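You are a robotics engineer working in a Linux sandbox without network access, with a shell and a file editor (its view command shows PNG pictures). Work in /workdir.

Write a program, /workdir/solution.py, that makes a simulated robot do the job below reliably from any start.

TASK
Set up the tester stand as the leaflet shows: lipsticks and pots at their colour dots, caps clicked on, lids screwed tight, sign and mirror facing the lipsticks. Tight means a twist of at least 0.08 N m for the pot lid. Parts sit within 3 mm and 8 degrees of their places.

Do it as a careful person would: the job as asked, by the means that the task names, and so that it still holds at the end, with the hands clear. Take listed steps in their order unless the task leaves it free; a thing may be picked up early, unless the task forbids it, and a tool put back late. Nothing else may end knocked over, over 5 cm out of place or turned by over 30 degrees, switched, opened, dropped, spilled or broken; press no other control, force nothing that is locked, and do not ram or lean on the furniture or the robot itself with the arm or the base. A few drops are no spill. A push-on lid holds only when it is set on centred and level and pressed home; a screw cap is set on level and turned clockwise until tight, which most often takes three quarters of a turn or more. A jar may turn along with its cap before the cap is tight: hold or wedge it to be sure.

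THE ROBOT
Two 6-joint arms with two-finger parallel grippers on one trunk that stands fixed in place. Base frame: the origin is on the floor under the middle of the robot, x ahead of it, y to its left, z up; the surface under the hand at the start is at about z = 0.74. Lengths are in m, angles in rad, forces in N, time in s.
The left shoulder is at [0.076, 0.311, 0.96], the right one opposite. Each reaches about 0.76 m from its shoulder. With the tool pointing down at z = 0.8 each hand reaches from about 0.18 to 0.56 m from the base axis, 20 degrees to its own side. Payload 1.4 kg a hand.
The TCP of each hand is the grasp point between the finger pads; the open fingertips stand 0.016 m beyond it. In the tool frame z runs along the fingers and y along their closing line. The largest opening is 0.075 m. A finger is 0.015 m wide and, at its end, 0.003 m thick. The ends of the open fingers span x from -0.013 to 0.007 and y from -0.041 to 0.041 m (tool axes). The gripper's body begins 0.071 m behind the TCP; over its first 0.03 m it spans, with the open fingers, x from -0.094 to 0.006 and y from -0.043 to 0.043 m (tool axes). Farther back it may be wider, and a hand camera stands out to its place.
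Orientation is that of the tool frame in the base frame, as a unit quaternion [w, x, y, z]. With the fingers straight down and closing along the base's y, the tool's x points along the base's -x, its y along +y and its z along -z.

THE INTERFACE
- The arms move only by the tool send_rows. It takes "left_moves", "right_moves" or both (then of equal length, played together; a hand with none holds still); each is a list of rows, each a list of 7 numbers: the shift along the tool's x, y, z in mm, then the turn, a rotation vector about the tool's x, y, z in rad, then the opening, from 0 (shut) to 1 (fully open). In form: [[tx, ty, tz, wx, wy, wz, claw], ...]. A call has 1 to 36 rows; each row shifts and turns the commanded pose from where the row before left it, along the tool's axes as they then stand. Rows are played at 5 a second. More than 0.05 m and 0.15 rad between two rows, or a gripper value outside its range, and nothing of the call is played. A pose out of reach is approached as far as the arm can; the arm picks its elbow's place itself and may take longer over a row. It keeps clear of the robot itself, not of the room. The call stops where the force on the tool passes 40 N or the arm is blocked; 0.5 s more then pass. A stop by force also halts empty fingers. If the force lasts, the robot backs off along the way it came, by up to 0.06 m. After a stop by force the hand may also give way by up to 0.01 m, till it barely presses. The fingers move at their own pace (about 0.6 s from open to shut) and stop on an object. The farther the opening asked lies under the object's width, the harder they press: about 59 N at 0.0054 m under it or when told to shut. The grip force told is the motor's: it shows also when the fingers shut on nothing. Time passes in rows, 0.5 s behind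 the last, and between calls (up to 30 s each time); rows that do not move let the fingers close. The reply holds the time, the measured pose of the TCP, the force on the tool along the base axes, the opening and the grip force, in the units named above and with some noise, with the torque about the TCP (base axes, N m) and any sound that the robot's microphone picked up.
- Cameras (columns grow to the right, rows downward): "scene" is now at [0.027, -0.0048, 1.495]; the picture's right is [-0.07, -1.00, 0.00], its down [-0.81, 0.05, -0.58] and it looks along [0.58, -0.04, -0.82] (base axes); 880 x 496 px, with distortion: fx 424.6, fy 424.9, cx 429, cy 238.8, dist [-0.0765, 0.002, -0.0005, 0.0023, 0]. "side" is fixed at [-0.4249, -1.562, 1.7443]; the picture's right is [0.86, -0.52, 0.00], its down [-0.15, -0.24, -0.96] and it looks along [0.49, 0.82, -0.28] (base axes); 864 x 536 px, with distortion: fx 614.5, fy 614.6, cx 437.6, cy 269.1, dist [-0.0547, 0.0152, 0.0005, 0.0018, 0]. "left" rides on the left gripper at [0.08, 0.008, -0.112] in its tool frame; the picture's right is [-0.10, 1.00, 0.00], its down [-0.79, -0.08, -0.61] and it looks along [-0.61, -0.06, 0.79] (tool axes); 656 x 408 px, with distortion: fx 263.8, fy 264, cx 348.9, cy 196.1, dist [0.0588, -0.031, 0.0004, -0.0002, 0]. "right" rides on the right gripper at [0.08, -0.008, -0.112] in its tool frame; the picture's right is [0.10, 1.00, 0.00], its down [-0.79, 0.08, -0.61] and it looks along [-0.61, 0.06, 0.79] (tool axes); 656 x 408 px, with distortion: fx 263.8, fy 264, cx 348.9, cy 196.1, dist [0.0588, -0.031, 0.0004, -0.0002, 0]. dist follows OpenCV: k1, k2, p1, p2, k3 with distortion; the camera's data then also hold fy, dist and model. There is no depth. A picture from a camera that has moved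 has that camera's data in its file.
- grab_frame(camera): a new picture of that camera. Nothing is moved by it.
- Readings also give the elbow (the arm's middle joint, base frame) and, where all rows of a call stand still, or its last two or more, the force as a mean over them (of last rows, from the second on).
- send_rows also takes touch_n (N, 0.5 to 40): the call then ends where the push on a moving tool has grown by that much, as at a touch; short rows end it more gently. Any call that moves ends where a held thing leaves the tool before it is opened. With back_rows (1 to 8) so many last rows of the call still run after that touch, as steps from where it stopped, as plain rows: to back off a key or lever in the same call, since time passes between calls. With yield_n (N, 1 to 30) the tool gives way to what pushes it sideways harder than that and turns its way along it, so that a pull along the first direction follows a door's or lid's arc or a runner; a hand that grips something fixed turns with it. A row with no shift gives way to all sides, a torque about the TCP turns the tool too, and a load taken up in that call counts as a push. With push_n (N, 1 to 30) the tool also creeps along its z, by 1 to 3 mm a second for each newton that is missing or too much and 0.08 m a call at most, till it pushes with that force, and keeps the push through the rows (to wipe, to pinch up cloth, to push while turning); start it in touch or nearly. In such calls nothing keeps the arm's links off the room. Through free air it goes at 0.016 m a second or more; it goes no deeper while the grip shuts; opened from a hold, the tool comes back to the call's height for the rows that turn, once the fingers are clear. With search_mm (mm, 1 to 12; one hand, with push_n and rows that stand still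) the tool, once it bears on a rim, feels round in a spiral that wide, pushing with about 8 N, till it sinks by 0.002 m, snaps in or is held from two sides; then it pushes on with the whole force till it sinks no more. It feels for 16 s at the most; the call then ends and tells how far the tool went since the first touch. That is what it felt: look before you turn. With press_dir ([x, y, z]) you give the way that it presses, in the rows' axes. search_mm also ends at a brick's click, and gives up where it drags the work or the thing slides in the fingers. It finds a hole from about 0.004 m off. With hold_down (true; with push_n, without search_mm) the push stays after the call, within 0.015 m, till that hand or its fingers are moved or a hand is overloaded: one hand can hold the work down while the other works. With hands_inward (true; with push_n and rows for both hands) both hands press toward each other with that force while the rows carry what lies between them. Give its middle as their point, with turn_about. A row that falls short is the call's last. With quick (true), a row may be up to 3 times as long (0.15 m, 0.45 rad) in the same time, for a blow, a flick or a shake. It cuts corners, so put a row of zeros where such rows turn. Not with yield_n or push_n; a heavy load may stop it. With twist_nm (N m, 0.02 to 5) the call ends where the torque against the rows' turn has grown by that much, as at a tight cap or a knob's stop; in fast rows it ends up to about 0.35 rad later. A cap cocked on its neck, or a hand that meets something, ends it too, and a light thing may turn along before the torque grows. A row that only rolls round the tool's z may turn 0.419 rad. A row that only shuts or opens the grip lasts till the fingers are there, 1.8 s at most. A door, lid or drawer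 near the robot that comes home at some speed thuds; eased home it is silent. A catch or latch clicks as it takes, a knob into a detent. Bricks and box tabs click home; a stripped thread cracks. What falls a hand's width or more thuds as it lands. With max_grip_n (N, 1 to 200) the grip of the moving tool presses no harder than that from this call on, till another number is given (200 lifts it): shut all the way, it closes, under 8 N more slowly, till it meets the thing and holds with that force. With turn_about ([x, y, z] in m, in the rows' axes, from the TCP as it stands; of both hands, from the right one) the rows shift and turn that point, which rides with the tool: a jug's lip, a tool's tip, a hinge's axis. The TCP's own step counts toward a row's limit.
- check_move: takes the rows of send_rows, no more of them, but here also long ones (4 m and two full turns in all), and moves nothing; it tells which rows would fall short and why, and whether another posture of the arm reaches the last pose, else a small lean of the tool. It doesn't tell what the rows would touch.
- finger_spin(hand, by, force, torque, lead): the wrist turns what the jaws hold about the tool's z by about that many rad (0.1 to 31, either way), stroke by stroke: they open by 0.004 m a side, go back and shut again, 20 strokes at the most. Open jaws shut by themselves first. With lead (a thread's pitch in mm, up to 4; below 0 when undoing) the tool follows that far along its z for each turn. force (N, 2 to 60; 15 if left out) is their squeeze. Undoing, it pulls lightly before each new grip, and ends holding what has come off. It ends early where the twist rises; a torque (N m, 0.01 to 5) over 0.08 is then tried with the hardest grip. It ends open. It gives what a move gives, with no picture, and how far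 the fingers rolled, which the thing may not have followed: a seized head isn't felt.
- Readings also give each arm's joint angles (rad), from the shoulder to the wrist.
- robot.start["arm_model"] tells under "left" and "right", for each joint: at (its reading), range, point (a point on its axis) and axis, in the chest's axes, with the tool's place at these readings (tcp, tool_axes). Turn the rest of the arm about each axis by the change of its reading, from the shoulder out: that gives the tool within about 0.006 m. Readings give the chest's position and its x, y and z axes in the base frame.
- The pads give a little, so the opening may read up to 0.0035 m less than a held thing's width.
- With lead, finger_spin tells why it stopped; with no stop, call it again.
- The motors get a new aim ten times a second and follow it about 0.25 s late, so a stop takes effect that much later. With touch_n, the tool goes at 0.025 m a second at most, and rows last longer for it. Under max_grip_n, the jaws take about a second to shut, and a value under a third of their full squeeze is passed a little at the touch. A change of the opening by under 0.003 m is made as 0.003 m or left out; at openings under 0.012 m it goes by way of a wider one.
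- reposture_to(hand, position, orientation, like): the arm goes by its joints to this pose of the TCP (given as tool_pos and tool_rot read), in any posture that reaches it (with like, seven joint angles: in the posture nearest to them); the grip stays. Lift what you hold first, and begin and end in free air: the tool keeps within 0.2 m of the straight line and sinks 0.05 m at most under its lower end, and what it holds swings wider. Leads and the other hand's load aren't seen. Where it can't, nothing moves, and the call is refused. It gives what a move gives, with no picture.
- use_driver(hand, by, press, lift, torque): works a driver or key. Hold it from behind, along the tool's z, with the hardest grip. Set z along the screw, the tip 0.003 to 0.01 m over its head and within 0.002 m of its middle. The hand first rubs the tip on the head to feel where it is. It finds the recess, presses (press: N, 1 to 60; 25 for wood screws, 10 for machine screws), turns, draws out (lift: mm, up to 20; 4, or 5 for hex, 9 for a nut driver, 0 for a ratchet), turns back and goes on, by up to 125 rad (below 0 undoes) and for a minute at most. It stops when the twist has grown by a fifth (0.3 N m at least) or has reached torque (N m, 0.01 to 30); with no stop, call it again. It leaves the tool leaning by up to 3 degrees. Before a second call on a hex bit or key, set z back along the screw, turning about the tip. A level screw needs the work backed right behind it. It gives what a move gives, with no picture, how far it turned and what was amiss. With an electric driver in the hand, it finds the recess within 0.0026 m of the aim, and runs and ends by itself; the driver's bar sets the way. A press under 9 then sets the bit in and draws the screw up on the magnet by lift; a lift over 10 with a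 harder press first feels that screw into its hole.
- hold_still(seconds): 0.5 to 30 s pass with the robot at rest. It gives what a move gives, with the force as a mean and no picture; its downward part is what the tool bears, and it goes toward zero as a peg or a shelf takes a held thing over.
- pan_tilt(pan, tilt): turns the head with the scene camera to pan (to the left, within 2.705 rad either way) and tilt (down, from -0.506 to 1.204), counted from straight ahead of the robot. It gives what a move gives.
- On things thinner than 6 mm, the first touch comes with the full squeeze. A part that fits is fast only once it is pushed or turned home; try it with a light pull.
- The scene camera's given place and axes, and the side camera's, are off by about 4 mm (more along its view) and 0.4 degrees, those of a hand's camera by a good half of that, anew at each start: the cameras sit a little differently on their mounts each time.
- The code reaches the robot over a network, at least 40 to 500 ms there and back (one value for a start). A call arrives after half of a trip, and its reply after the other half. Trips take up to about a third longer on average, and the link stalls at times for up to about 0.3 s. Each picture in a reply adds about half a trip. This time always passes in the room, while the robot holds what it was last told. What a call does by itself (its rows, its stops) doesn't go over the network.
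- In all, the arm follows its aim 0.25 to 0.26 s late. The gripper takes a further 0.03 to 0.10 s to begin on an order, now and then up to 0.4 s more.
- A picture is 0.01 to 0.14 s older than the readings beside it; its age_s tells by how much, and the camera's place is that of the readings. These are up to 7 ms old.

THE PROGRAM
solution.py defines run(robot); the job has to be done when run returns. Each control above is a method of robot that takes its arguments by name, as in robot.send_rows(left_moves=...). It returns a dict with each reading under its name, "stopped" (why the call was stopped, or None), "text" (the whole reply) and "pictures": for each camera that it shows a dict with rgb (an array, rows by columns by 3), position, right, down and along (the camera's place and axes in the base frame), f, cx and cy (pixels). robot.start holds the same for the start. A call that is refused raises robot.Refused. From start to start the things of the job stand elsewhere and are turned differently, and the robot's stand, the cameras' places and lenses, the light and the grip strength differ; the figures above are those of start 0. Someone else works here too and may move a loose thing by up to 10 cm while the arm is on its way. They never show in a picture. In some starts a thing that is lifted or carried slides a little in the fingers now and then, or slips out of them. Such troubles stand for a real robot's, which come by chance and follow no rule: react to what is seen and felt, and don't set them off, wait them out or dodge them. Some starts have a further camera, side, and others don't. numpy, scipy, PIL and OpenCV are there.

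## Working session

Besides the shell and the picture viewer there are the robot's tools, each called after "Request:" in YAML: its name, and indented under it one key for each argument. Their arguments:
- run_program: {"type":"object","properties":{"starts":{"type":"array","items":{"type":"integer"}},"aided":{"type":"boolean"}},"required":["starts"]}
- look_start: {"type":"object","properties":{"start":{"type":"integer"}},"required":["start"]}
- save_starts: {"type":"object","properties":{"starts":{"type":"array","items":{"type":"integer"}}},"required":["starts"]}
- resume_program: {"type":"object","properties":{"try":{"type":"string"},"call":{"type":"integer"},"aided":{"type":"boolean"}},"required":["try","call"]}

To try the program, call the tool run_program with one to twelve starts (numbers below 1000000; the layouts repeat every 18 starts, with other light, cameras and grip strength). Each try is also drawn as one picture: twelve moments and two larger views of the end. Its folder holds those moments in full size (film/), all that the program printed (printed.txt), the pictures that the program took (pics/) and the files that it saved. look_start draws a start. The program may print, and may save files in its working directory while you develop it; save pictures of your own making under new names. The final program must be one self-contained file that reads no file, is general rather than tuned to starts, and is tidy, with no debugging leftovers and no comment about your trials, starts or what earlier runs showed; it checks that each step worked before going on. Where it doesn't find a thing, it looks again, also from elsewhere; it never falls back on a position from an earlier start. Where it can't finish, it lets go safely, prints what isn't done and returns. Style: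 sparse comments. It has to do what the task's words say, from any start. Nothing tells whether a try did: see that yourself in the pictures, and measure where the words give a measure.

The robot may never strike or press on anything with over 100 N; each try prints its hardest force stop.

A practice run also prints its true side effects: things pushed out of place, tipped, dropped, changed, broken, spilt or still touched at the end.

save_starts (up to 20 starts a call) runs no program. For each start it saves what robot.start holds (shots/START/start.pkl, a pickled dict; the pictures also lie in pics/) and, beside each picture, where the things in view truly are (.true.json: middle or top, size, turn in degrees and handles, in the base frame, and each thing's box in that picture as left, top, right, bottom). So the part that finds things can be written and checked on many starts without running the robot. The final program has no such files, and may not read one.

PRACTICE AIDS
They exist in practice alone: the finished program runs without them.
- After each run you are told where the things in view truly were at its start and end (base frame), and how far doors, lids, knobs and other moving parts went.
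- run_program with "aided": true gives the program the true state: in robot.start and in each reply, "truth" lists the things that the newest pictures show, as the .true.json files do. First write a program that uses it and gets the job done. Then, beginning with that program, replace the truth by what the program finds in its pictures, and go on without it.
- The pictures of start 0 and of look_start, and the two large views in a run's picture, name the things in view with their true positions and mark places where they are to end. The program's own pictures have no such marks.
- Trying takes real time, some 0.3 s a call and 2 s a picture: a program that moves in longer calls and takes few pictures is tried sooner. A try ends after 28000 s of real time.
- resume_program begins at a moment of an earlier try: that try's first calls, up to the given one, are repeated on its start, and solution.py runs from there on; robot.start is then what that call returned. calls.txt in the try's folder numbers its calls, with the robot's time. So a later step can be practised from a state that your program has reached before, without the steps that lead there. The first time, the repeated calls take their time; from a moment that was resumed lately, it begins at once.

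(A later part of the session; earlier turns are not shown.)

```bash
cd /workdir && diff -r old/v44 src; cat src/a_base.py src/b_arm.py src/c_view.py
```

```text
"""Sets up the tester stand: pots and lids, swab cup, lipsticks and caps, mirror and sign."""
import contextlib
import copy
import functools
import itertools

import cv2
import numpy as np
from scipy.optimize import least_squares
from scipy.spatial import ConvexHull
from scipy.spatial.transform import Rotation

cv2.setNumThreads(1)

MM = 0.001
TABLE = 0.74
EX, EY, EZ = np.eye(3)


class Setback(Exception):
    """A step did not work and can be tried again."""


# ---------------------------------------------------------------- geometry

def rot(vector):
    return cv2.Rodrigues(np.asarray(vector, float))[0]


def rotvec(R):
    return Rotation.from_matrix(R).as_rotvec()


def frame(p=(0, 0, 0), R=np.eye(3)):
    T = np.eye(4)
    T[:3, :3], T[:3, 3] = R, p
    return T


def twist(x):
    return frame(x[:3], rot(x[3:]))


def untwist(T):
    return np.r_[T[:3, 3], rotvec(T[:3, :3])]


def inv(T):
    return frame(-T[:3, 3] @ T[:3, :3], T[:3, :3].T)


def apply(T, points):
    return points @ T[:3, :3].T + T[:3, 3]


def shifted(T, by):
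    return frame(T[:3, 3] + by, T[:3, :3])


def upright(x, y, z, yaw=0.0):
    return frame((x, y, z), rot(yaw * EZ))


def heading(v):
    return np.arctan2(v[1], v[0])


def wrap(angle, period=2 * np.pi):
    return (angle + period / 2) % period - period / 2


def norm(v):
    return np.linalg.norm(v, axis=-1)


def unit(v):
    return v / np.maximum(norm(v), 1e-12)[..., None]


def pointing(azimuth, tilt, roll=0.0):
    """Tool axes with the fingers leaning from straight down toward the azimuth."""
    return rot(azimuth * EZ) @ rot((np.pi - tilt) * EY) @ rot(roll * EZ)


def gauss_newton(residual, x, steps):
    for _ in range(steps):
        r = residual(x)
        J = np.stack([(residual(x + 1e-6 * e) - r) / 1e-6 for e in np.eye(len(x))], 1)
        x = x - np.linalg.lstsq(J, r, rcond=None)[0]
    return x, J


# ---------------------------------------------------------------- arms

UPPER, FORE, ELBOW = 0.264, np.hypot(0.245, 0.06), np.arctan2(0.06, 0.245)
WRIST_TO_TCP = frame((0.1663, 0, -0.044), rot(np.pi / 2 * EY))
Q_LOW = np.array([-2.2, -1.48, 0.56, -1.49, 0.09, -2.0])
Q_HIGH = np.array([2.2, 2.0, 2.98, 1.49, 3.05, 2.0])
Q_MIDDLE = np.array([0.3, 0.65, 1.4, 0.9, 1.57, 0])
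LAG = np.array([[-5.5, -26, -20, -17, -14, -14], [5.5, 20, 12, 17, 14, 14]]) * 1e-3
STIFFNESS = np.array([90, 90, 90, 10, 10, 10])
BACKLASH = np.array([3.5, 1.1, 0.3, 0.6, 1.9, 1.3]) * 1e-3
# joint offsets, joint gains, shift of the tool, lean of the shoulder, shift and turn of the camera
CALIBRATION_MEAN = np.array([0, 10, -10, 8, 0, 0, 0, 6, -1, -7, -1, 3, 2, 0, 0, 2, -15, 0, 0, 0, -2, 2, 1]) * 1e-3
CALIBRATION_SIGMA = np.array([12, 10, 18, 48, 32, 36, 4, 6, 5, 4, 5, 3, 6, 6, 2, 7, 7, 2, 3, 3, 4, 4, 4]) * 1e-3
OPEN = 0.075
FAST, SLOW, CREEP = 0.036, 0.012, 0.004


def forward(side, q):
    T = frame((0.06, -0.3 * side, 0.96), rot(side * q[0] * EZ)) @ frame(0.02 * EX, rot(q[1] * EY))
    T = T @ frame(UPPER * EZ, rot((q[2] - np.pi / 2) * EY)) @ frame((0.245, 0, 0.06), rot(q[3] * EY))
    return T @ frame(0.074 * EX, rot(side * (np.pi / 2 - q[4]) * EZ) @ rot(side * q[5] * EX)) @ WRIST_TO_TCP


def backward(side, T):
    wrist = T @ inv(WRIST_TO_TCP)
    w = wrist[:3, 3] - (0.06, -0.3 * side, 0.96)
    azimuth = heading(w)
    R = rot(-azimuth * EZ) @ wrist[:3, :3]
    pitch, yaw = np.arctan2(-R[2, 0], R[0, 0]), np.arcsin(np.clip(R[1, 0], -1, 1))
    roll = np.arctan2(-R[1, 2], R[1, 1])
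    x, z = np.hypot(w[0], w[1]) - 0.02 - 0.074 * np.cos(pitch), w[2] + 0.074 * np.sin(pitch)
    d = np.hypot(x, z)
    if not 0.08 < d < UPPER + FORE:
        return None
    shoulder = np.arctan2(x, z) - np.arccos((UPPER ** 2 + d * d - FORE ** 2) / (2 * UPPER * d))
    elbow = np.pi + ELBOW - np.arccos((UPPER ** 2 + FORE ** 2 - d * d) / (2 * UPPER * FORE))
    return np.array([side * azimuth, shoulder, elbow, pitch - shoulder - elbow + np.pi / 2,
                     np.pi / 2 - side * yaw, side * roll])


class Arm:
    """Joint-wise control that takes out the joints' friction, on a model calibrated by the hand camera."""

    def __init__(self, robot, name):
        self.robot, self.name = robot, name
        self.side = s = -1 if name == "left" else 1
        self.base = np.array([0.06, -0.3 * s, 0])
        axes = np.array([[0.0973 * s, 0.9953, 0], [-0.7869, 0.0769 * s, -0.6123], [-0.6094, 0.0596 * s, 0.7907]])
        self.nominal_mount = frame((0.08, -0.008 * s, -0.112), rot(rotvec(axes.T)))
        self.tune(CALIBRATION_MEAN)
        self.lag, self.snaps, self.span, self.slipped = LAG.copy(), 0, 0, False
        self.read(robot.start)
        self.command, self.aim, self.opening = self.q, forward(s, self.q), self.width
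        self.held, self.calls = None, 0

    def read(self, reply):
        self.reply = reply
        self.snaps += "heard: snap" in reply["text"]
        self.slipped |= "left the tool" in reply["text"]
        self.width = reply[self.name + "_gripper_width"]
        self.force = np.array(reply[self.name + "_force"])
        q, p = np.delete(reply[self.name + "_joint angles"], 2), reply[self.name + "_tool_pos"]
        self.q = gauss_newton(lambda y: np.r_[(forward(self.side, y)[:3, 3] - p) * 4, y - q], q, 1)[0]

    def drag(self):
        return np.tanh((self.command - self.q) / 0.005)

    def tune(self, x):
        lean, middle = frame(R=rot(np.r_[x[15:17], 0])), forward(self.side, Q_MIDDLE)[:3, 3]
        self.shoulder = shifted(lean, middle + x[12:15] - apply(lean, forward(self.side, Q_MIDDLE + x[:6])[:3, 3]))
        self.x, self.mount = x, self.nominal_mount @ twist(x[17:])

    def model(self, q, drag):
        return self.shoulder @ forward(self.side, q + self.x[:6] + self.x[6:12] * (q - Q_MIDDLE) - BACKLASH * drag)

    def pose(self):
        return self.model(self.q, self.drag())

    def joints(self, T, overroll=0.0):
        """The readings at which the tool truly has this pose, or None if it is out of reach."""
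        q = backward(self.side, inv(self.shoulder) @ T)
        if q is None:
            return None
        q = (q - self.x[:6] + self.x[6:12] * Q_MIDDLE) / (1 + self.x[6:12])
        within = np.clip(q, Q_LOW, Q_HIGH)
        return within if (within == q)[:5].all() and abs(within - q)[5] <= overroll else None

    def room(self, q):
        """How far the hand is from the robot's own body, as the robot reckons it."""
        T = forward(self.side, q)
        if T[0, 3] > 0.4:
            return 0.05
        points = np.vstack([apply(T, hand_points(0.03)), apply(forward(self.side, np.r_[q[:5], 0]), WRIST_POINTS)])
        return clearance(points, [ROBOT_PLATE, solid(frame(self.base + (-0.04, 0, 0.9)), (0.16, 0.1, 0.35))], 0.05)

    def nearest(self, T):
        """Joints that bring the TCP to its place in T with the least outward lean, or else as near as can be."""
        axis = unit(np.cross(T[:3, 3] - self.base, EZ))
        for lean in np.arange(0, 0.9, 0.015):
            q = self.joints(frame(T[:3, 3], rot(axis * lean) @ T[:3, :3]), 0.2)
            if q is not None:
                return q
        print("NOTE out of reach")
        return least_squares(lambda y: untwist(inv(T) @ self.model(y, 0)) * (1, 1, 1, 0.05, 0.05, 0.05),
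                             np.clip(self.q, Q_LOW, Q_HIGH), bounds=(Q_LOW, Q_HIGH), max_nfev=30).x

    def check_hold(self):
        if self.span and (self.slipped or abs(self.width - self.span) > 2.5 * MM):
            self.span = 0
            raise Setback("the %s has slipped from the fingers" % self.held.kind.name)

    def send(self, commands, **options):
        self.check_hold()
        stopped = self.play(commands, **options)
        self.check_hold()
        return stopped

    def play(self, commands, **options):
        """Plays one row for each joint command; returns what stopped it."""
        for first in range(0, len(commands), 36):
            chunk = commands[first:first + 36]
            rows = []
            for q in chunk:
                row = np.round(untwist(inv(self.aim) @ forward(self.side, q)), 4)
                self.aim = self.aim @ twist(row)
                rows.append([*np.round(row * (1e3, 1e3, 1e3, 1, 1, 1), 4).tolist(), min(self.opening / OPEN, 1.0)])
            try:
                reply = self.robot.send_rows(**{self.name + "_moves": rows}, **options)
            except self.robot.Refused as refusal:
                self.anchor()
                return str(refusal)
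            self.command, self.calls = chunk[-1], self.calls + 1
            self.read(reply)
            if reply["stopped"] or "out of reach" in reply["text"]:
                self.anchor()
                return reply["stopped"] or "the arm fell short"
        return None

    def anchor(self):
        """Makes the command known again after the robot has changed it by itself."""
        self.command = np.clip(self.q, Q_LOW - 0.2 * np.eye(6)[2], Q_HIGH)
        self.aim, self.calls = forward(self.side, self.command), 0
        with contextlib.suppress(self.robot.Refused):
            self.read(self.robot.reposture_to(
                hand=self.name, position=self.aim[:3, 3].tolist(), like=np.insert(self.command, 2, 0).tolist(),
                orientation=np.roll(Rotation.from_matrix(self.aim[:3, :3]).as_quat(), 1).tolist()))

    def between(self, a, b, step, ease):
        A, B = forward(self.side, a), forward(self.side, b)
        rows = max(norm(B[:3, 3] - A[:3, 3]) / step, norm(rotvec(A[:3, :3].T @ B[:3, :3])) / min(0.12, step * 8),
                   np.abs(b - a).max() / min(0.16, step * 8), 1e-3)
        at = np.linspace(0, 1, int(np.ceil(rows)) + 1)[1:]
        if ease:
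            at = np.r_[at[:-1], 1 - at[0] * np.array([0.45, 0.15, 0.03, 0] if step == FAST else [0.3, 0])]
        return [a + (b - a) * t for t in at]

    def load(self, q):
        """How much more than usual each joint's friction is; the shoulder's grows with the reach."""
        return 1 + 2.3 * (norm((forward(self.side, q) @ inv(WRIST_TO_TCP))[:2, 3] - self.base[:2]) - 0.35) * np.eye(6)[1]

    def drive(self, path, step, learn=False, **options):
        """Goes through joint targets; each joint is commanded ahead by what its friction takes, which can be
        learned from a slow move through free air."""
        commands, run = [self.command], np.zeros(6)
        last, lead = self.q, self.command - self.q
        for i, q in enumerate(path):
            ahead = np.where(np.abs(q - last) > 1e-4, np.where(q > last, self.lag[1], self.lag[0]) * self.load(q), lead)
            if step < FAST and np.abs(ahead - lead).max() > 0.01:
                commands += self.between(commands[-1], last + ahead, 0.03, False)
            commands += self.between(commands[-1], q + ahead, step, i == len(path) - 1 and step > CREEP)
            run = np.where(run * (q - last) < 0, 0, run) + q - last
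            last, lead = q, ahead
        stopped = self.send(commands[1:], **options)
        if learn and not stopped:
            change = np.clip((self.command - self.q) / self.load(self.q) - self.lag, -0.008, 0.008)
            self.lag = np.clip(self.lag + 0.35 * np.array([run < -0.006, run > 0.006]) * change, LAG - 0.7 * LAG[1], LAG + 0.7 * LAG[1])
        return stopped

    def move(self, poses, step=FAST, **options):
        stopped = self.drive([self.nearest(T) for T in poses], step, **options)
        if stopped:
            raise Setback("the arm was stopped: " + stopped)

    def line(self, T, step=SLOW, **options):
        """Goes straight to T; joints that would hardly move are left alone."""
        start = self.pose()
        d = untwist(inv(start) @ T)
        count = int(norm(d[:3]) / 0.03 + norm(d[3:]) / 0.3) + 1
        path = np.array([self.nearest(start @ twist(d * i / count)) for i in range(1, count + 1)])
        path = np.where(np.ptp(path, axis=0) < 0.006, path[-1], path)
        change = path - (self.q - BACKLASH * self.drag())
        change[:, np.abs(change).max(0) < (0.002, 0.002, 0.002, 0.002, 0.002, 0.008)] = 0
        return self.drive(self.q + change, step, **options)

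    def wrist_step(self, shift):
        """The turn of the wrist that moves the held part's foot sideways by this much."""
        ways = np.eye(6)[3:5]
        J = np.stack([((self.model(self.q + 1e-4 * way, 0) - self.model(self.q, 0)) @ self.hold)[:2, 3] / 1e-4 for way in ways], 1)
        return np.linalg.solve(J, shift[:2]) @ ways

    def push(self, force):
        """Bears on what the tool touches with this force, without the soft wrist giving way."""
        J = np.stack([(self.model(self.q + 1e-4 * way, 0) - self.model(self.q, 0))[:3, 3] / 1e-4 for way in np.eye(6)])
        give = J @ force / STIFFNESS
        return self.send(self.between(self.command, self.q + give + np.clip(give, *self.lag), SLOW, True))

    def relax(self):
        self.send(self.between(self.command, self.q + np.clip(self.command - self.q, *self.lag / 2), 0.02, False))

    def grip(self, opening, force=200, rows=1):
        self.opening = opening
        self.send([self.command] * rows, max_grip_n=force)
        return self.width

    def look(self):
        for _ in range(3):
            view = View(self.robot.grab_frame(camera=self.name)["pictures"][self.name])
            if norm(untwist(inv(view.T) @ forward(self.side, self.q) @ self.nominal_mount)[3:]) < 0.009:
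                break
            print("moving")
            self.send([self.command])
        view.q, view.drag, view.width = self.q, self.drag(), self.width
        view.tool = self.pose()
        view.T = view.tool @ self.mount
        view.hide_fingers()
        return view


# ---------------------------------------------------------------- pictures

# along the finger: z, x of its slanted back, its thickness
FINGER = np.array([[16, -4, 3], [3, -14, 4.5], [-12, -25, 7], [-34, -44, 14], [-47, -66, 18], [-56, -94, 21],
                   [-71, -94, 22]]) * MM
FINGER_FRONT = 6 * MM
WOOD = np.array([180, 160, 128])


def sample(image, uv):
    flat = uv.reshape(-1, uv.shape[-2], 2).astype(np.float32)
    values = cv2.remap(image, flat, None, cv2.INTER_LINEAR, borderMode=cv2.BORDER_REPLICATE)
    return values.reshape(uv.shape[:-1] + image.shape[2:])


def balanced(rgb):
    """The picture with its colours scaled so that the table top looks like WOOD."""
    pixels = rgb[::4, ::4].reshape(-1, 3) + 1.0
    green, blue = pixels[:, 1] / pixels[:, 0], pixels[:, 2] / pixels[:, 0]
    wood = pixels[(np.abs(green - 0.84) < 0.1) & (np.abs(blue - 0.6) < 0.13) & (pixels[:, 0] > 60)]
    if len(wood) < 200:
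        return rgb
    bright = wood[wood[:, 0] >= np.median(wood[:, 0])]
    return np.clip(rgb * (WOOD / np.median(bright, 0)).astype(np.float32) + 0.5, 0, 255).astype(np.uint8)


class View:
    """A picture with the pose T of its camera (x right, y down, z ahead)."""

    def __init__(self, picture):
        axes = np.array([picture["right"], picture["down"], picture["along"]]).T
        self.T = frame(picture["position"], rot(rotvec(axes)))
        self.f = np.array([picture["f"], picture.get("fy", picture["f"])])
        self.c = np.array([picture["cx"], picture["cy"]])
        self.dist = picture.get("dist", [0] * 5)
        self.rgb = balanced(picture["rgb"])
        self.free = np.zeros(self.rgb.shape[:2], np.uint8)
        self.free[3:-3, 3:-3] = 1

    def project(self, points):
        Q = (points - self.T[:3, 3]) @ self.T[:3, :3]
        depth = np.maximum(Q[..., 2], 0.01)
        x, y = Q[..., 0] / depth, Q[..., 1] / depth
        k1, k2, p1, p2 = self.dist[:4]
        r = np.minimum(x * x + y * y, 2.6)
        gain = 1 + k1 * r + k2 * r * r + 2 * (p1 * y + p2 * x)
        return np.stack([x * gain + p2 * r, y * gain + p1 * r], -1) * self.f + self.c

    def sees(self, points):
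        return sample(self.free, self.project(points)) > 0

    def hide(self, points, margin=3):
        hull = cv2.convexHull(np.clip(self.project(points), -3000, 3000).astype(np.int32))
        cv2.fillConvexPoly(self.free, hull, 0)
        cv2.polylines(self.free, [hull], True, 0, 2 * margin)

    def copy(self):
        view = copy.copy(self)
        view.free = self.free.copy()
        return view

    def hide_fingers(self):
        for side in (-1, 1):
            for pair in zip(FINGER, FINGER[1:]):
                self.hide(apply(self.tool, np.array([[x, side * (self.width / 2 + y), z] for z, back, thick in pair
                                                     for x in (FINGER_FRONT, back) for y in (0, thick)])), 5)
        body = itertools.product((-0.094, 0.008), (-0.05, 0.05), (-0.06, -0.1))
        self.hide(apply(self.tool, np.array(list(body))))


@functools.lru_cache(6)
def smoothed(view):
    return cv2.GaussianBlur(view.rgb.astype(np.float32), (0, 0), 0.6)


def straight_edge(a, b, bright, count):
    """Rows of point, tangent and the way to the brighter side."""
    a, b = np.array(a) * MM, np.array(b) * MM
    along = np.linspace(0.1, 0.9, count) if count < 8 else np.linspace(0.04, 0.96, count)
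    return np.c_[a + along[:, None] * (b - a), np.tile(np.r_[unit(b - a), bright], (count, 1))]


def round_edge(centre, radius, bright, count):
    a = (np.arange(count) + 0.5) * 2 * np.pi / count
    out = np.c_[np.cos(a), np.sin(a), 0 * a]
    return np.c_[(out * radius + centre) * MM, np.cross(EZ, out), out * bright]


def box_edge(x0, x1, y0, y1, z, bright, nx, ny):
    return np.vstack([straight_edge((x0, y0, z), (x1, y0, z), -bright * EY, nx),
                      straight_edge((x0, y1, z), (x1, y1, z), bright * EY, nx),
                      straight_edge((x0, y0, z), (x0, y1, z), -bright * EX, ny),
                      straight_edge((x1, y0, z), (x1, y1, z), bright * EX, ny)])


def behind_boxes(points, eye, boxes):
    d = eye - points
    d = np.where(np.abs(d) < 1e-9, 1e-9, d)[:, None]
    t0, t1 = (boxes[:, 0] + 2e-4 - points[:, None]) / d, (boxes[:, 1] - 2e-4 - points[:, None]) / d
    enter, leave = np.minimum(t0, t1).max(2), np.maximum(t0, t1).min(2)
    return ((enter < leave) & (leave > 0) & (enter < 1)).any(1)


def image_edges(view, edges, T):
    uv = view.project(apply(T, edges[:, :3]))
    tangent = unit(view.project(apply(T, edges[:, :3] + 1e-4 * edges[:, 3:6])) - uv)
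    normal = tangent[:, ::-1] * (1, -1)
    bright = view.project(apply(T, edges[:, :3] + 1e-4 * edges[:, 6:9])) - uv
    return uv, normal * np.sign((bright * normal).sum(1))[:, None]


def nearest_peak(strength, offsets, reach):
    """For each profile of edge strengths, the offset and height of the peak that is strong and near."""
    inner = strength[:, 1:-1]
    peaks = (inner >= strength[:, 2:]) & (inner >= strength[:, :-2])
    merit = np.where(peaks, np.sqrt(np.maximum(inner, 0)) * np.exp(-0.5 * (offsets[1:-1] / reach) ** 2), 0)
    i, rows = merit.argmax(1) + 1, np.arange(len(merit))
    a, b, c = strength[rows, i - 1], strength[rows, i], strength[rows, i + 1]
    fraction = 0.5 * (a - c) / np.minimum(a - 2 * b + c, -1e-6)
    return offsets[i] + fraction * (offsets[1] - offsets[0]), np.where(merit.max(1) > 0, b, 0)


def edge_misses(view, edges, T, reach):
    """For each edge, how far off it lies in the picture, how strong it is, and how it moves with T."""
    uv, normal = image_edges(view, edges, T)
    offsets = np.arange(-reach - 1, reach + 1.01, 0.5)
    line = uv[:, None] + offsets[:, None] * normal[:, None]
    profile = sample(smoothed(view), line)
    rise = profile[:, 2:] - profile[:, :-2]
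    strength = rise.mean(2)
    if edges.shape[1] > 9:
        paints, gap = edges[:, 9:].astype(int), 1.3 * normal[:, None]
        inside, outside = (likeness(paints, sample(view.rgb, line[:, 1:-1] + way)) for way in (gap, -gap))
        strength = (norm(rise) / 1.7 - 1.5) * np.clip(0.25 + inside - outside, 0, 1)
    miss, height = nearest_peak(strength, offsets[1:-1], reach)
    return np.c_[miss, height, np.stack([((view.project(apply(T @ twist(1e-5 * e), edges[:, :3])) - uv) * normal).sum(1)
                                         for e in np.eye(6)], 1) / 1e-5]


def firmness(sigma):
    return np.diag(np.asarray(sigma) ** -2.0)


def fit_edges(sights, T, prior, stiffness, reaches):
    """Fits a pose to pairs of view and edges; returns it, its information matrix and the share of edges found."""
    for reach in reaches:
        rows = np.vstack([edge_misses(view, edges, T, reach) for view, edges in sights])
        miss, height, J = rows[:, 0], rows[:, 1], rows[:, 2:]
        away, step = untwist(inv(prior) @ T), np.zeros(6)
        for _ in range(5):
            weight = np.clip((height - 1.5) / 10, 0, 1) / (1 + (4 * (miss - J @ step) / reach) ** 2) ** 2
            H = J.T @ (J * weight[:, None])
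            step = np.linalg.solve(H + stiffness, J.T @ (weight * miss) - stiffness @ away)
        T = T @ twist(step)
    return T, H, np.mean((np.abs(miss) < 0.7) & (height > 2.5))


def slide_edges(view, edges, poses, reach):
    """Of the poses, the one whose edges match best after a shift in the picture; and that shift."""
    smooth = cv2.GaussianBlur(np.log(smoothed(view).mean(2) + 20), (0, 0), 1.3)
    gradient = np.dstack([cv2.Sobel(smooth, cv2.CV_32F, 1, 0), cv2.Sobel(smooth, cv2.CV_32F, 0, 1)])
    gradient *= (view.free / (norm(gradient) + 0.25))[..., None]
    gx, gy = np.pad(gradient.transpose(2, 0, 1), ((0, 0), (reach, reach), (reach, reach)))
    size, best = 2 * reach + 1, (-np.inf,)
    for T in poses:
        uv, normal = image_edges(view, edges, T)
        inside = (uv > 0).all(1) & (uv < np.array(view.free.shape[::-1]) - 1).all(1)
        score = np.zeros((size, size), np.float32)
        for (u, v), (a, b) in zip(uv[inside].round().astype(int), normal[inside].tolist()):
            score += a * gx[v:v + size, u:u + size] + b * gy[v:v + size, u:u + size]
        if score.max() > best[0]:
            best = score.max(), T, np.array(np.unravel_index(score.argmax(), score.shape))[::-1] - reach
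    return best[1:]
```

```bash
cd /workdir && cat src/d_stand.py src/e_parts.py
```

```text
# ---------------------------------------------------------------- the stand, in mm of its own frame

HOLES, HOLE_Y, STEP_TOP = (-100, -50, 0, 50, 100), -46, 26.4
POCKETS, RING, POCKET_Y, DECK, POCKET_TOP = (-98, -34, 30), 98, 10, 20, 34
RAILS, SLOT_Y, RAIL_TOP = ((-128.1, 32.2), (41, 131)), 63.4, 40


def stand_model():
    edges = [box_edge(-135, 135, -68.1, -24.2, STEP_TOP, -1, 30, 8),
             round_edge((RING, POCKET_Y, POCKET_TOP), 17.4, 1, 24),
             round_edge((RING, POCKET_Y, POCKET_TOP), 21.4, -1, 24)]
    boxes = [((-135, -68.1, 0), (135, -24.2, STEP_TOP)), ((-140, -75, 0), (140, 75, 6)),
             ((-135, -24, 0), (135, 55, DECK))]
    for x in HOLES:
        edges += [round_edge((x, HOLE_Y, STEP_TOP), 10, 1, 20), round_edge((x, -61.9, STEP_TOP), 4.7, 1, 10)]
    for x in POCKETS:
        edges.append(round_edge((x, POCKET_Y, DECK + 0.3), 4.6, 1, 10))
        for half, bright in ((18.8, 1), (23.1, -1)):
            edges.append(box_edge(x - half, x + half, POCKET_Y - half, POCKET_Y + half, POCKET_TOP, bright, 7, 7))
        for u, v in ((-21, 0), (21, 0), (0, -21), (0, 21)):
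            a, b = (2.1, 23.1) if u else (23.1, 2.1)
            boxes.append(((x + u - a, POCKET_Y + v - b, 0), (x + u + a, POCKET_Y + v + b, POCKET_TOP)))
    for x0, x1 in RAILS:
        count = int((x1 - x0) / 8)
        edges += [box_edge(x0, x1, 55.5, 72.9, RAIL_TOP, -1, count, 4),
                  box_edge(x0 + 4.1, x1 - 4.1, 60.9, 65.8, RAIL_TOP, 1, count, 2)]
        boxes.append(((x0, 55.5, 0), (x1, 72.9, RAIL_TOP)))
    return np.vstack(edges), np.array(boxes) * MM


STAND_EDGES, STAND_BOXES = stand_model()
STAND_OUTLINE = np.array([((-140, -75, 0), (140, 75, 7)), ((-135, -68, 0), (135, 55, STEP_TOP)),
                          ((-121, -13, 0), (120, 33, POCKET_TOP)), ((-128, 55, 0), (131, 73, RAIL_TOP))]) * MM


def fit_fingers(view):
    """The tool's pose as its fingers show it, with the information matrix and the share of edges that match."""
    inner = np.array([[4, 0, 16], [-4.9, 0, 16], [-12.2, 0, 8], [-18.7, 0, 0], [-24.9, 0, -10], [-32.5, 0, -22]])
    outer = np.array([[6, 2.9, 15], [6.6, 4.3, 5], [7.1, 5.6, -5], [7.6, 7.3, -15], [8.1, 11, -25]])
    tip = np.array([[6, 0.5, 16], [6, 1.3, 16]])
    edges = []
    for side in (-1, 1):
        for line, bright in ((inner, -side * EY), (outer, side * EY), (tip, EZ)):
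            line = (line + (view.width / MM / 2 + 0.4) * EY) * (1, side, 1)
            edges += [straight_edge(a, b, bright, 4) for a, b in zip(line, line[1:])]
    edges = np.vstack(edges)
    view.free[:] = 1
    T, shift = slide_edges(view, edges, [shifted(view.tool, view.T[:3, 2] * d) for d in np.arange(-9, 10, 3) * MM], 20)
    T = shifted(T, view.T[:3, :2] @ (shift / view.f * 0.145))
    return fit_edges([(view, edges)], T, view.tool, firmness([0.004] * 3 + [0.006] * 3), (4, 3, 2, 1.5, 1.5))


def stand_edges_in(view, T):
    points = STAND_EDGES[:, :3]
    return STAND_EDGES[view.sees(apply(T, points)) & ~behind_boxes(points, apply(inv(T), view.T[:3, 3]), STAND_BOXES)]


def fit_stand(view, prior, sigma, slide=0):
    """The stand's pose near the prior, its information matrix, and the share of its edges that match."""
    T, reaches = prior, (3, 2, 1.5, 1.5)
    if slide:
        along, eye = view.T[:3, 2], view.T[:3, 3]
        turns = np.radians(np.arange(-2, 2.1, 2) if slide < 25 else np.arange(-8, 8.1, 2))
        poses = [frame(eye + along * depth, rot(along * turn)) @ frame(-eye) @ prior
                 for turn in turns for depth in ((0,) if slide < 25 else (-0.012, 0, 0.012))]
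        edges = STAND_EDGES[~behind_boxes(STAND_EDGES[:, :3], apply(inv(T), eye), STAND_BOXES)]
        T, shift = slide_edges(view, edges[::2], poses, slide)
        points = apply(T, edges[::25, :3])
        goal = view.project(points) + shift
        swing = gauss_newton(lambda w: (view.project((points - eye) @ rot(w).T + eye) - goal).ravel(), np.zeros(3), 2)[0]
        T, reaches = frame(eye, rot(swing)) @ frame(-eye) @ T, (6, 5, 4, 3) + reaches
    edges = stand_edges_in(view, T)
    if len(edges) < 40:
        return prior, np.zeros((6, 6)), 0.0
    return fit_edges([(view, edges)], T, prior, firmness(sigma), reaches)


def flattened(T):
    return upright(T[0, 3], T[1, 3], TABLE, heading(T[:3, 0]))


class Floor:
    """A grid over the table on which pictures are laid flat."""

    def __init__(self, cell, x=(0.16, 0.82), y=(-0.66, 0.58)):
        self.cell = cell
        self.xy = np.dstack(np.meshgrid(np.arange(*x, cell), np.arange(*y, cell), indexing="ij"))

    def pixels(self, view, z):
        return view.project(np.dstack([self.xy, np.full(self.xy.shape[:2], z)]))

    def best(self, image, shape, radius, yaws, allowed):
        """Score, x, y and yaw of the best match for each yaw; shape gives the template from its own x and y."""
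        grid = np.arange(-int(radius / self.cell), int(radius / self.cell) + 1) * self.cell
        x, y = np.meshgrid(grid, grid, indexing="ij")
        for yaw in yaws:
            kernel = shape(np.cos(yaw) * x + np.sin(yaw) * y, np.cos(yaw) * y - np.sin(yaw) * x)
            score = cv2.filter2D(image, -1, np.float32(kernel)) * allowed
            at = np.unravel_index(score.argmax(), score.shape)
            yield score[at], *self.xy[at], yaw


def framed(half_x, half_y, rim):
    """Template of a rectangle against its surroundings."""
    def shape(x, y):
        out = np.maximum(np.abs(x) - half_x, np.abs(y) - half_y)
        inside, outside = out < 0, (out > 0) & (out < rim)
        return inside / inside.sum() - outside / outside.sum()
    return shape


def find_stand(view):
    floor = Floor(4 * MM)
    red, _, blue = cv2.split(sample(view.rgb.astype(np.float32), floor.pixels(view, TABLE + 0.025)))
    white = np.clip((blue / (red + 1) - 0.78) / 0.12, 0, 1) * np.clip((blue - 108) / 20, 0, 1)
    yaws, allowed = np.radians(np.arange(0, 180, 3)), (floor.xy[..., 0] < 0.68) & (np.abs(floor.xy[..., 1]) < 0.42)
    guesses = sorted(floor.best(white, framed(0.136, 0.072, 0.014), 0.18, yaws, allowed))
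    sigma = (0.03, 0.03, 0.005, 0.007, 0.007, 0.2)
    for _, x, y, yaw in guesses[:-13:-3]:
        fits = [fit_stand(view, upright(x, y, TABLE, yaw + turn), sigma, 8) for turn in (0, np.pi)]
        T, _, share = max(fits, key=lambda fit: fit[2])
        if share > 0.5:
            return T
    return None


def calibrate(arm, sightings, stands):
    """Fits the arm's model to sightings of the stand, and of the fingers (those without a stand)."""
    n, trust = len(arm.x), np.ones(len(sightings))

    def residual(y):
        arm.tune(y[:n])
        slack = y[n:].reshape(-1, 3)
        rows = [(arm.x - CALIBRATION_MEAN) / CALIBRATION_SIGMA, (slack / (0.0015, 0.0015, 0.004)).ravel()]
        for weight, (k, q, drag, seen, root) in zip(trust, sightings):
            target = inv(arm.mount)
            if k is not None:
                target = target @ inv(arm.model(q, drag)) @ stands[k] @ upright(*slack[k, :2], 0, slack[k, 2])
            rows.append(weight * root @ untwist(inv(seen) @ target))
        return np.concatenate(rows)

    y = np.r_[arm.x, np.zeros(3 * len(stands))]
    for step in range(5):
        y = gauss_newton(residual, y, 1)[0]
        misfit = norm(residual(y)[len(y):].reshape(-1, 6)) / trust
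        if step:
            if misfit.max() < 7:
                break
            trust = 1 / (1 + (misfit / 7) ** 4) ** 0.5
    return misfit


def sighting(k, view, T, H, noise):
    covariance = np.linalg.inv(H / 0.25 + np.eye(6)) + np.diag(np.square(noise))
    return k, view.q, view.drag, inv(view.T) @ T, np.linalg.cholesky(np.linalg.inv(covariance)).T


# ---------------------------------------------------------------- colours and shapes

PAINTS = {
    "red": [(150, 25, 35), (85, 24, 22)], "orange": [(200, 102, 45), (145, 75, 38)],
    "pink": [(195, 110, 150), (130, 68, 80)], "purple": [(82, 36, 98), (46, 24, 46)],
    "brown": [(100, 54, 34), (66, 42, 30)], "green": [(85, 122, 88)], "yellow": [(165, 145, 68)],
    "blue": [(75, 108, 148)], "gold": [(130, 90, 30), (75, 58, 25)],
    "copper": [(112, 70, 58), (70, 48, 46), (175, 125, 115), (42, 28, 26), (88, 54, 31), (138, 86, 58)],
    "swab": [(125, 120, 115), (200, 198, 195), (80, 75, 68)],
    "white": [(215, 218, 220)], "mat": [(80, 87, 94)], "wood": [(175, 155, 124)], "card": [(112, 98, 72)],
    "black": [(22, 22, 22), (44, 40, 35)], "rose": [(135, 95, 110)], "clear": [], "frost": [], "open": []}
PAINT = {name: i for i, name in enumerate(PAINTS)}


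def paint_table():
    """For each paint and each colour of 32 x 32 x 32, how likely the colour shows that paint."""
    def features(rgb):
        r, g, b = np.log(np.asarray(rgb) + 12.0)
        return (r - b) / 2 ** 0.5 + 1j * (r + b - 2 * g) / 6 ** 0.5, (r + g + b) / 3

    chroma, light = features(np.indices((32, 32, 32)).reshape(3, -1) * 8 + 3.5)
    table = np.zeros((len(PAINTS), len(light)), np.float32)
    for row, tones in zip(table, PAINTS.values()):
        for tone, level in map(features, tones):
            off = (chroma - tone) * np.exp(-1j * np.angle(tone))
            along, across = 0.05 + 0.2 * abs(tone), 0.035 + 0.07 * abs(tone)
            far = (off.real / along) ** 2 + (off.imag / across) ** 2 + ((light - level) / 0.4) ** 2
            row += np.exp(-far / 2) / (along * across) ** 0.5
    weight = np.where(np.arange(len(table)) < PAINT["white"], 0.2, 1)[:, None]
    weight[PAINT["swab"]] = 0.01
    return np.float32(table / (table * (1 - weight) + (table * weight).sum(0) + 0.3))


PAINT_TABLE = paint_table()


def likeness(paint, rgb):
    coarse = (rgb >> 3).astype(np.int32)
    return PAINT_TABLE[paint, coarse[..., 0] << 10 | coarse[..., 1] << 5 | coarse[..., 2]]


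def tone(rgb):
    """Lightness and warmth of colours."""
    red, green, blue = np.moveaxis(rgb + np.float32(5), -1, 0)
    return np.log(green), (red - blue) / (red + blue)


def sheen(inside, outside):
    """How much one tone looks like the other seen through clear plastic: greyer on wood, lighter elsewhere."""
    (light, warm), (light_out, warm_out) = inside, outside
    greyer = np.clip((warm_out - warm) / 0.06, -1, 1) * (light > light_out - 0.3)
    lighter = np.clip((light - light_out) / 0.14, -1, 1) * (warm < np.maximum(warm_out, 0) + 0.03)
    return np.where(warm_out > 0.1, greyer, lighter)


def seen_mean(values, free):
    return (values * free).sum(1) / (free.sum(1) + 2)


CIRCLE = np.array([(np.cos(a), np.sin(a)) for a in np.arange(48) * np.pi / 24])


def oblong(x, y):
    return np.array([(x, y), (-x, y), (-x, -y), (x, -y)], float)


class Shape:
    """Bodies that are each an outline swept along a profile of (scale, z in mm, paint from there on)."""

    def __init__(self, *bodies):
        self.bodies, seams, spots = [], [], []
        for outline, profile in bodies:
            scale, z = np.array([row[:2] for row in profile], float).T
            paints = [PAINT[row[2]] for row in profile[:-1]]
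            self.bodies.append((outline, scale * MM, z * MM + np.arange(len(z)) * 1e-9))
            corner = np.dstack([outline * scale[:, None, None], np.tile(z[:, None], len(outline))]) * MM
            onward = np.roll(corner, -1, 1)
            middle = (corner[1:] + corner[:-1] + onward[1:] + onward[:-1]) / 4
            normal = unit(np.cross(onward[1:] - corner[:-1], corner[1:] - onward[:-1]))
            flat = len(outline) == 4
            for i, j in np.ndindex(middle.shape[:2]):
                lines = [(corner[i, j], corner[i + 1, j], (i, j - 1))]
                if i and (flat or j % 3 == 0):
                    lines.append((corner[i, j], onward[i, j], (i - 1, j)))
                for a, b, other in lines:
                    sharp = normal[i, j] @ normal[other] < 0.8 or paints[i] != paints[other[0]]
                    faces = [np.r_[unit(middle[f] - (a + b) / 2), normal[f], paints[f[0]]] for f in ((i, j), other)]
                    count = int(min(norm(b - a) / (3.5 * MM) + 1, 14))
                    seams += [np.r_[a + (b - a) * (k + 0.5) / count, unit(b - a), sharp, *faces] for k in range(count)]
                if norm(corner[i + 1, j] - corner[i, j]) > 2.5 * MM and (flat or j % 4 == 0):
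                    for s, t in itertools.product((0.2, 0.5, 0.8) if flat else (0.5,), (0.3, 0.7)):
                        low, high = corner[i:i + 2, j] * (1 - s) + onward[i:i + 2, j] * s
                        spots.append(np.r_[low + (high - low) * t, normal[i, j], paints[i]])
        self.seams, self.spots = np.array(seams), np.array(spots)
        self.size = np.abs(self.seams[:, :3]).max(0) * (2, 2, 1)
        self.middle = self.size * EZ / 2
        self.round = all(len(outline) > 4 for outline, _ in bodies)
        self.hull = self.seams[ConvexHull(self.seams[:, :3]).vertices, :3]

    @functools.cache
    def sunk(self, depth):
        """The shape as it shows with its foot hidden this deep."""
        shape = copy.copy(self)
        shape.seams, shape.spots = self.seams[self.seams[:, 2] > depth], self.spots[self.spots[:, 2] > depth]
        return shape

    def shaded(self, points, eye):
        """Whether the shape itself lies between the points and the eye."""
        path = points[:, None] + unit(eye - points)[:, None] * (1.6 ** np.arange(9) * MM)[:, None]
        inside = False
        for outline, scale, z in self.bodies:
            out = norm(path[..., :2]) if len(outline) > 4 else (np.abs(path[..., :2]) / outline[0]).max(-1)
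            inside |= (out < 0.97 * np.interp(path[..., 2], z, scale, 0, 0)).any(1)
        return inside

    def outline(self, eye):
        """The edges that show from the eye, and the paint inside each (-1 for a mere crease)."""
        s = self.seams
        first, second = (np.einsum("ij,ij->i", eye - s[:, :3], s[:, k:k + 3]) > 0 for k in (10, 17))
        keep = (first ^ second) | (first & second & (s[:, 6] > 0))
        s, first, second = s[keep], first[keep], second[keep]
        inside = np.where(first[:, None], s[:, 7:14], s[:, 14:21])
        paint = np.where(first & second & (s[:, 13] == s[:, 20]), -1, inside[:, 6])
        inward = inside[:, :3] - 0.3 * inside[:, 3:6] * (first ^ second)[:, None]
        keep = ~self.shaded(s[:, :3], eye)
        return np.c_[s[:, :6], inward][keep], paint[keep].astype(int)

    @functools.cache
    def template(self, direction, distance):
        eye = self.middle + unit(np.array(direction, float)) * 1.3 ** distance
        edges, inner = self.outline(eye)
        painted = (inner >= 0) & (inner != PAINT["open"])
        edges, inner = edges[painted], inner[painted]
        spots = self.spots[(unit(eye - self.spots[:, :3]) * self.spots[:, 3:6]).sum(1) > 0.4]
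        spots = spots[~self.shaded(spots[:, :3], eye) & (spots[:, 6] < PAINT["clear"])]
        spots, few = spots[::len(spots) // 24 + 1], slice(None, None, len(edges) // 56 + 1)
        return edges[few], inner[few], spots[:, :3], spots[:, 6].astype(int)

    def match(self, view, R, centres, blur):
        """For the shape's middle at each of the centres: how well the view agrees, and the share of it in sight."""
        eye = (view.T[:3, 3] - centres.mean(0)) @ R
        if self.round:
            R, eye = R @ rot(heading(eye) * EZ), np.array([np.hypot(eye[0], eye[1]), 0, eye[2]])
        edges, inner, spots, paints = self.template(tuple(np.round(unit(eye) * 16)), round(np.log(norm(eye)) / 0.262))
        feet = centres - R @ self.middle
        gap = image_edges(view, edges, frame(feet.mean(0), R))[1] * (1.1 + blur * view.f[0] / norm(eye))
        uv = view.project(np.vstack([edges[:, :3], spots]) @ R.T + feet[:, None])
        uv, on = uv[:, :len(edges)], uv[:, len(edges):]
        free = sample(view.free, uv)
        score = seen_mean(self.rim(view, inner, uv, gap), free)
        if len(spots):
            score = 0.6 * score + 0.4 * seen_mean(likeness(paints, sample(view.rgb, on)), sample(view.free, on))
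        return score, free.mean(1)

    def rim(self, view, paints, uv, gap):
        inside, outside = sample(view.rgb, uv + gap), sample(view.rgb, uv - gap)
        contrast = np.minimum(norm(inside - np.float32(outside)) / 140, 0.35)
        return 0.65 * (likeness(paints, inside) - likeness(paints, outside)) + contrast

    def score(self, views, R, centres, blur=0.0):
        scores, shares = np.array([self.match(view, R, centres, blur) for view in views]).transpose(1, 0, 2)
        return (scores * shares).sum(0) / (shares.sum(0) + 0.1)

    def height(self, R):
        """How high the middle is when the shape rests on a level surface."""
        return ((self.middle - self.hull) @ R[2]).max()


class Clear(Shape):
    """A clear tube with a frosted top and a gold ring that shows through it."""

    def outline(self, eye):
        edges, paints = super().outline(eye)
        ring = round_edge((0, 0, 1.2), 9.3, 1, 16)
        keep = (paints != PAINT["open"]) | (edges[:, 2] < 1 * MM)
        return np.vstack([edges[keep], ring]), np.r_[paints[keep], [PAINT["gold"]] * len(ring)]

    def rim(self, view, paints, uv, gap):
        tones = [tone(sample(view.rgb, uv + k * gap)) for k in (-2, -0.7, 0, 0.7, 2)]
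        warm = np.array([warmth for _, warmth in tones])
        ring = np.clip((warm[1:4].max(0) - (warm[0] + warm[4]) / 2) / 0.06 - 0.3, -0.3, 1)
        return np.where(paints == PAINT["gold"], ring, sheen(tone(sample(view.rgb, uv + gap)), tone(sample(view.rgb, uv - gap))))


class Plate(Shape):
    """A plate with a coloured border whose lower edge is hidden in a slot."""

    def __init__(self, width, paint):
        super().__init__(slab(width, 4, 100, paint))
        self.spots = self.spots[:0]

    def outline(self, eye):
        edges, paints = super().outline(eye)
        keep = (edges[:, 2] > 1 * MM) | (np.abs(edges[:, 4]) > 0.9)
        return edges[keep], paints[keep]


def slab(x, y, z, paint):
    return oblong(x / 2, y / 2), [(0, 0, paint), (1, 0, paint), (1, z, paint), (0, z)]


def lipstick(shade):
    return Shape((CIRCLE, [(0, 0, shade), (7.8, 0, shade), (9.3, 1.5, shade), (9.3, 26.6, "gold"), (9.4, 29, shade),
                           (9.3, 30, "open"), (7.4, 30, "gold"), (7.4, 48, "open"), (5.7, 48, shade), (5.7, 60, shade),
                           (4.85, 64.5, shade), (2, 68, shade), (0, 68)]))


def pot(shade):
    return Shape(slab(35.6, 35.6, 27, shade), (CIRCLE, [(14.8, 27, shade), (13.6, 34.6, shade), (12.4, 35.6, "white"), (0, 35.6)]))


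LID = Shape((CIRCLE, [(0, 0, "gold"), (17.4, 0, "gold"), (17.3, 12, "gold"), (15.8, 13.4, "gold"), (0, 13.4)]))
CUP = Shape((CIRCLE, [(0, 0, "copper"), (16.5, 0, "copper"), (16.5, 50, "copper"), (11, 50, "open"),
                      (12, 62, "swab"), (13, 67, "swab"), (0, 69)]))
CAP = Clear((CIRCLE, [(0, 0, "open"), (10, 0, "open"), (10, 2.4, "clear"), (10, 43, "frost"), (0, 43)]))
SIGN, MIRROR = Plate(150, "rose"), Plate(80, "black")
MAT, BIN = Shape(slab(220, 250, 6, "mat")), Shape(slab(210, 280, 90, "card"))
LEAFLET, STAND = Shape(slab(420, 4, 300, "white")), Shape(slab(280, 150, 32, "white"))
```

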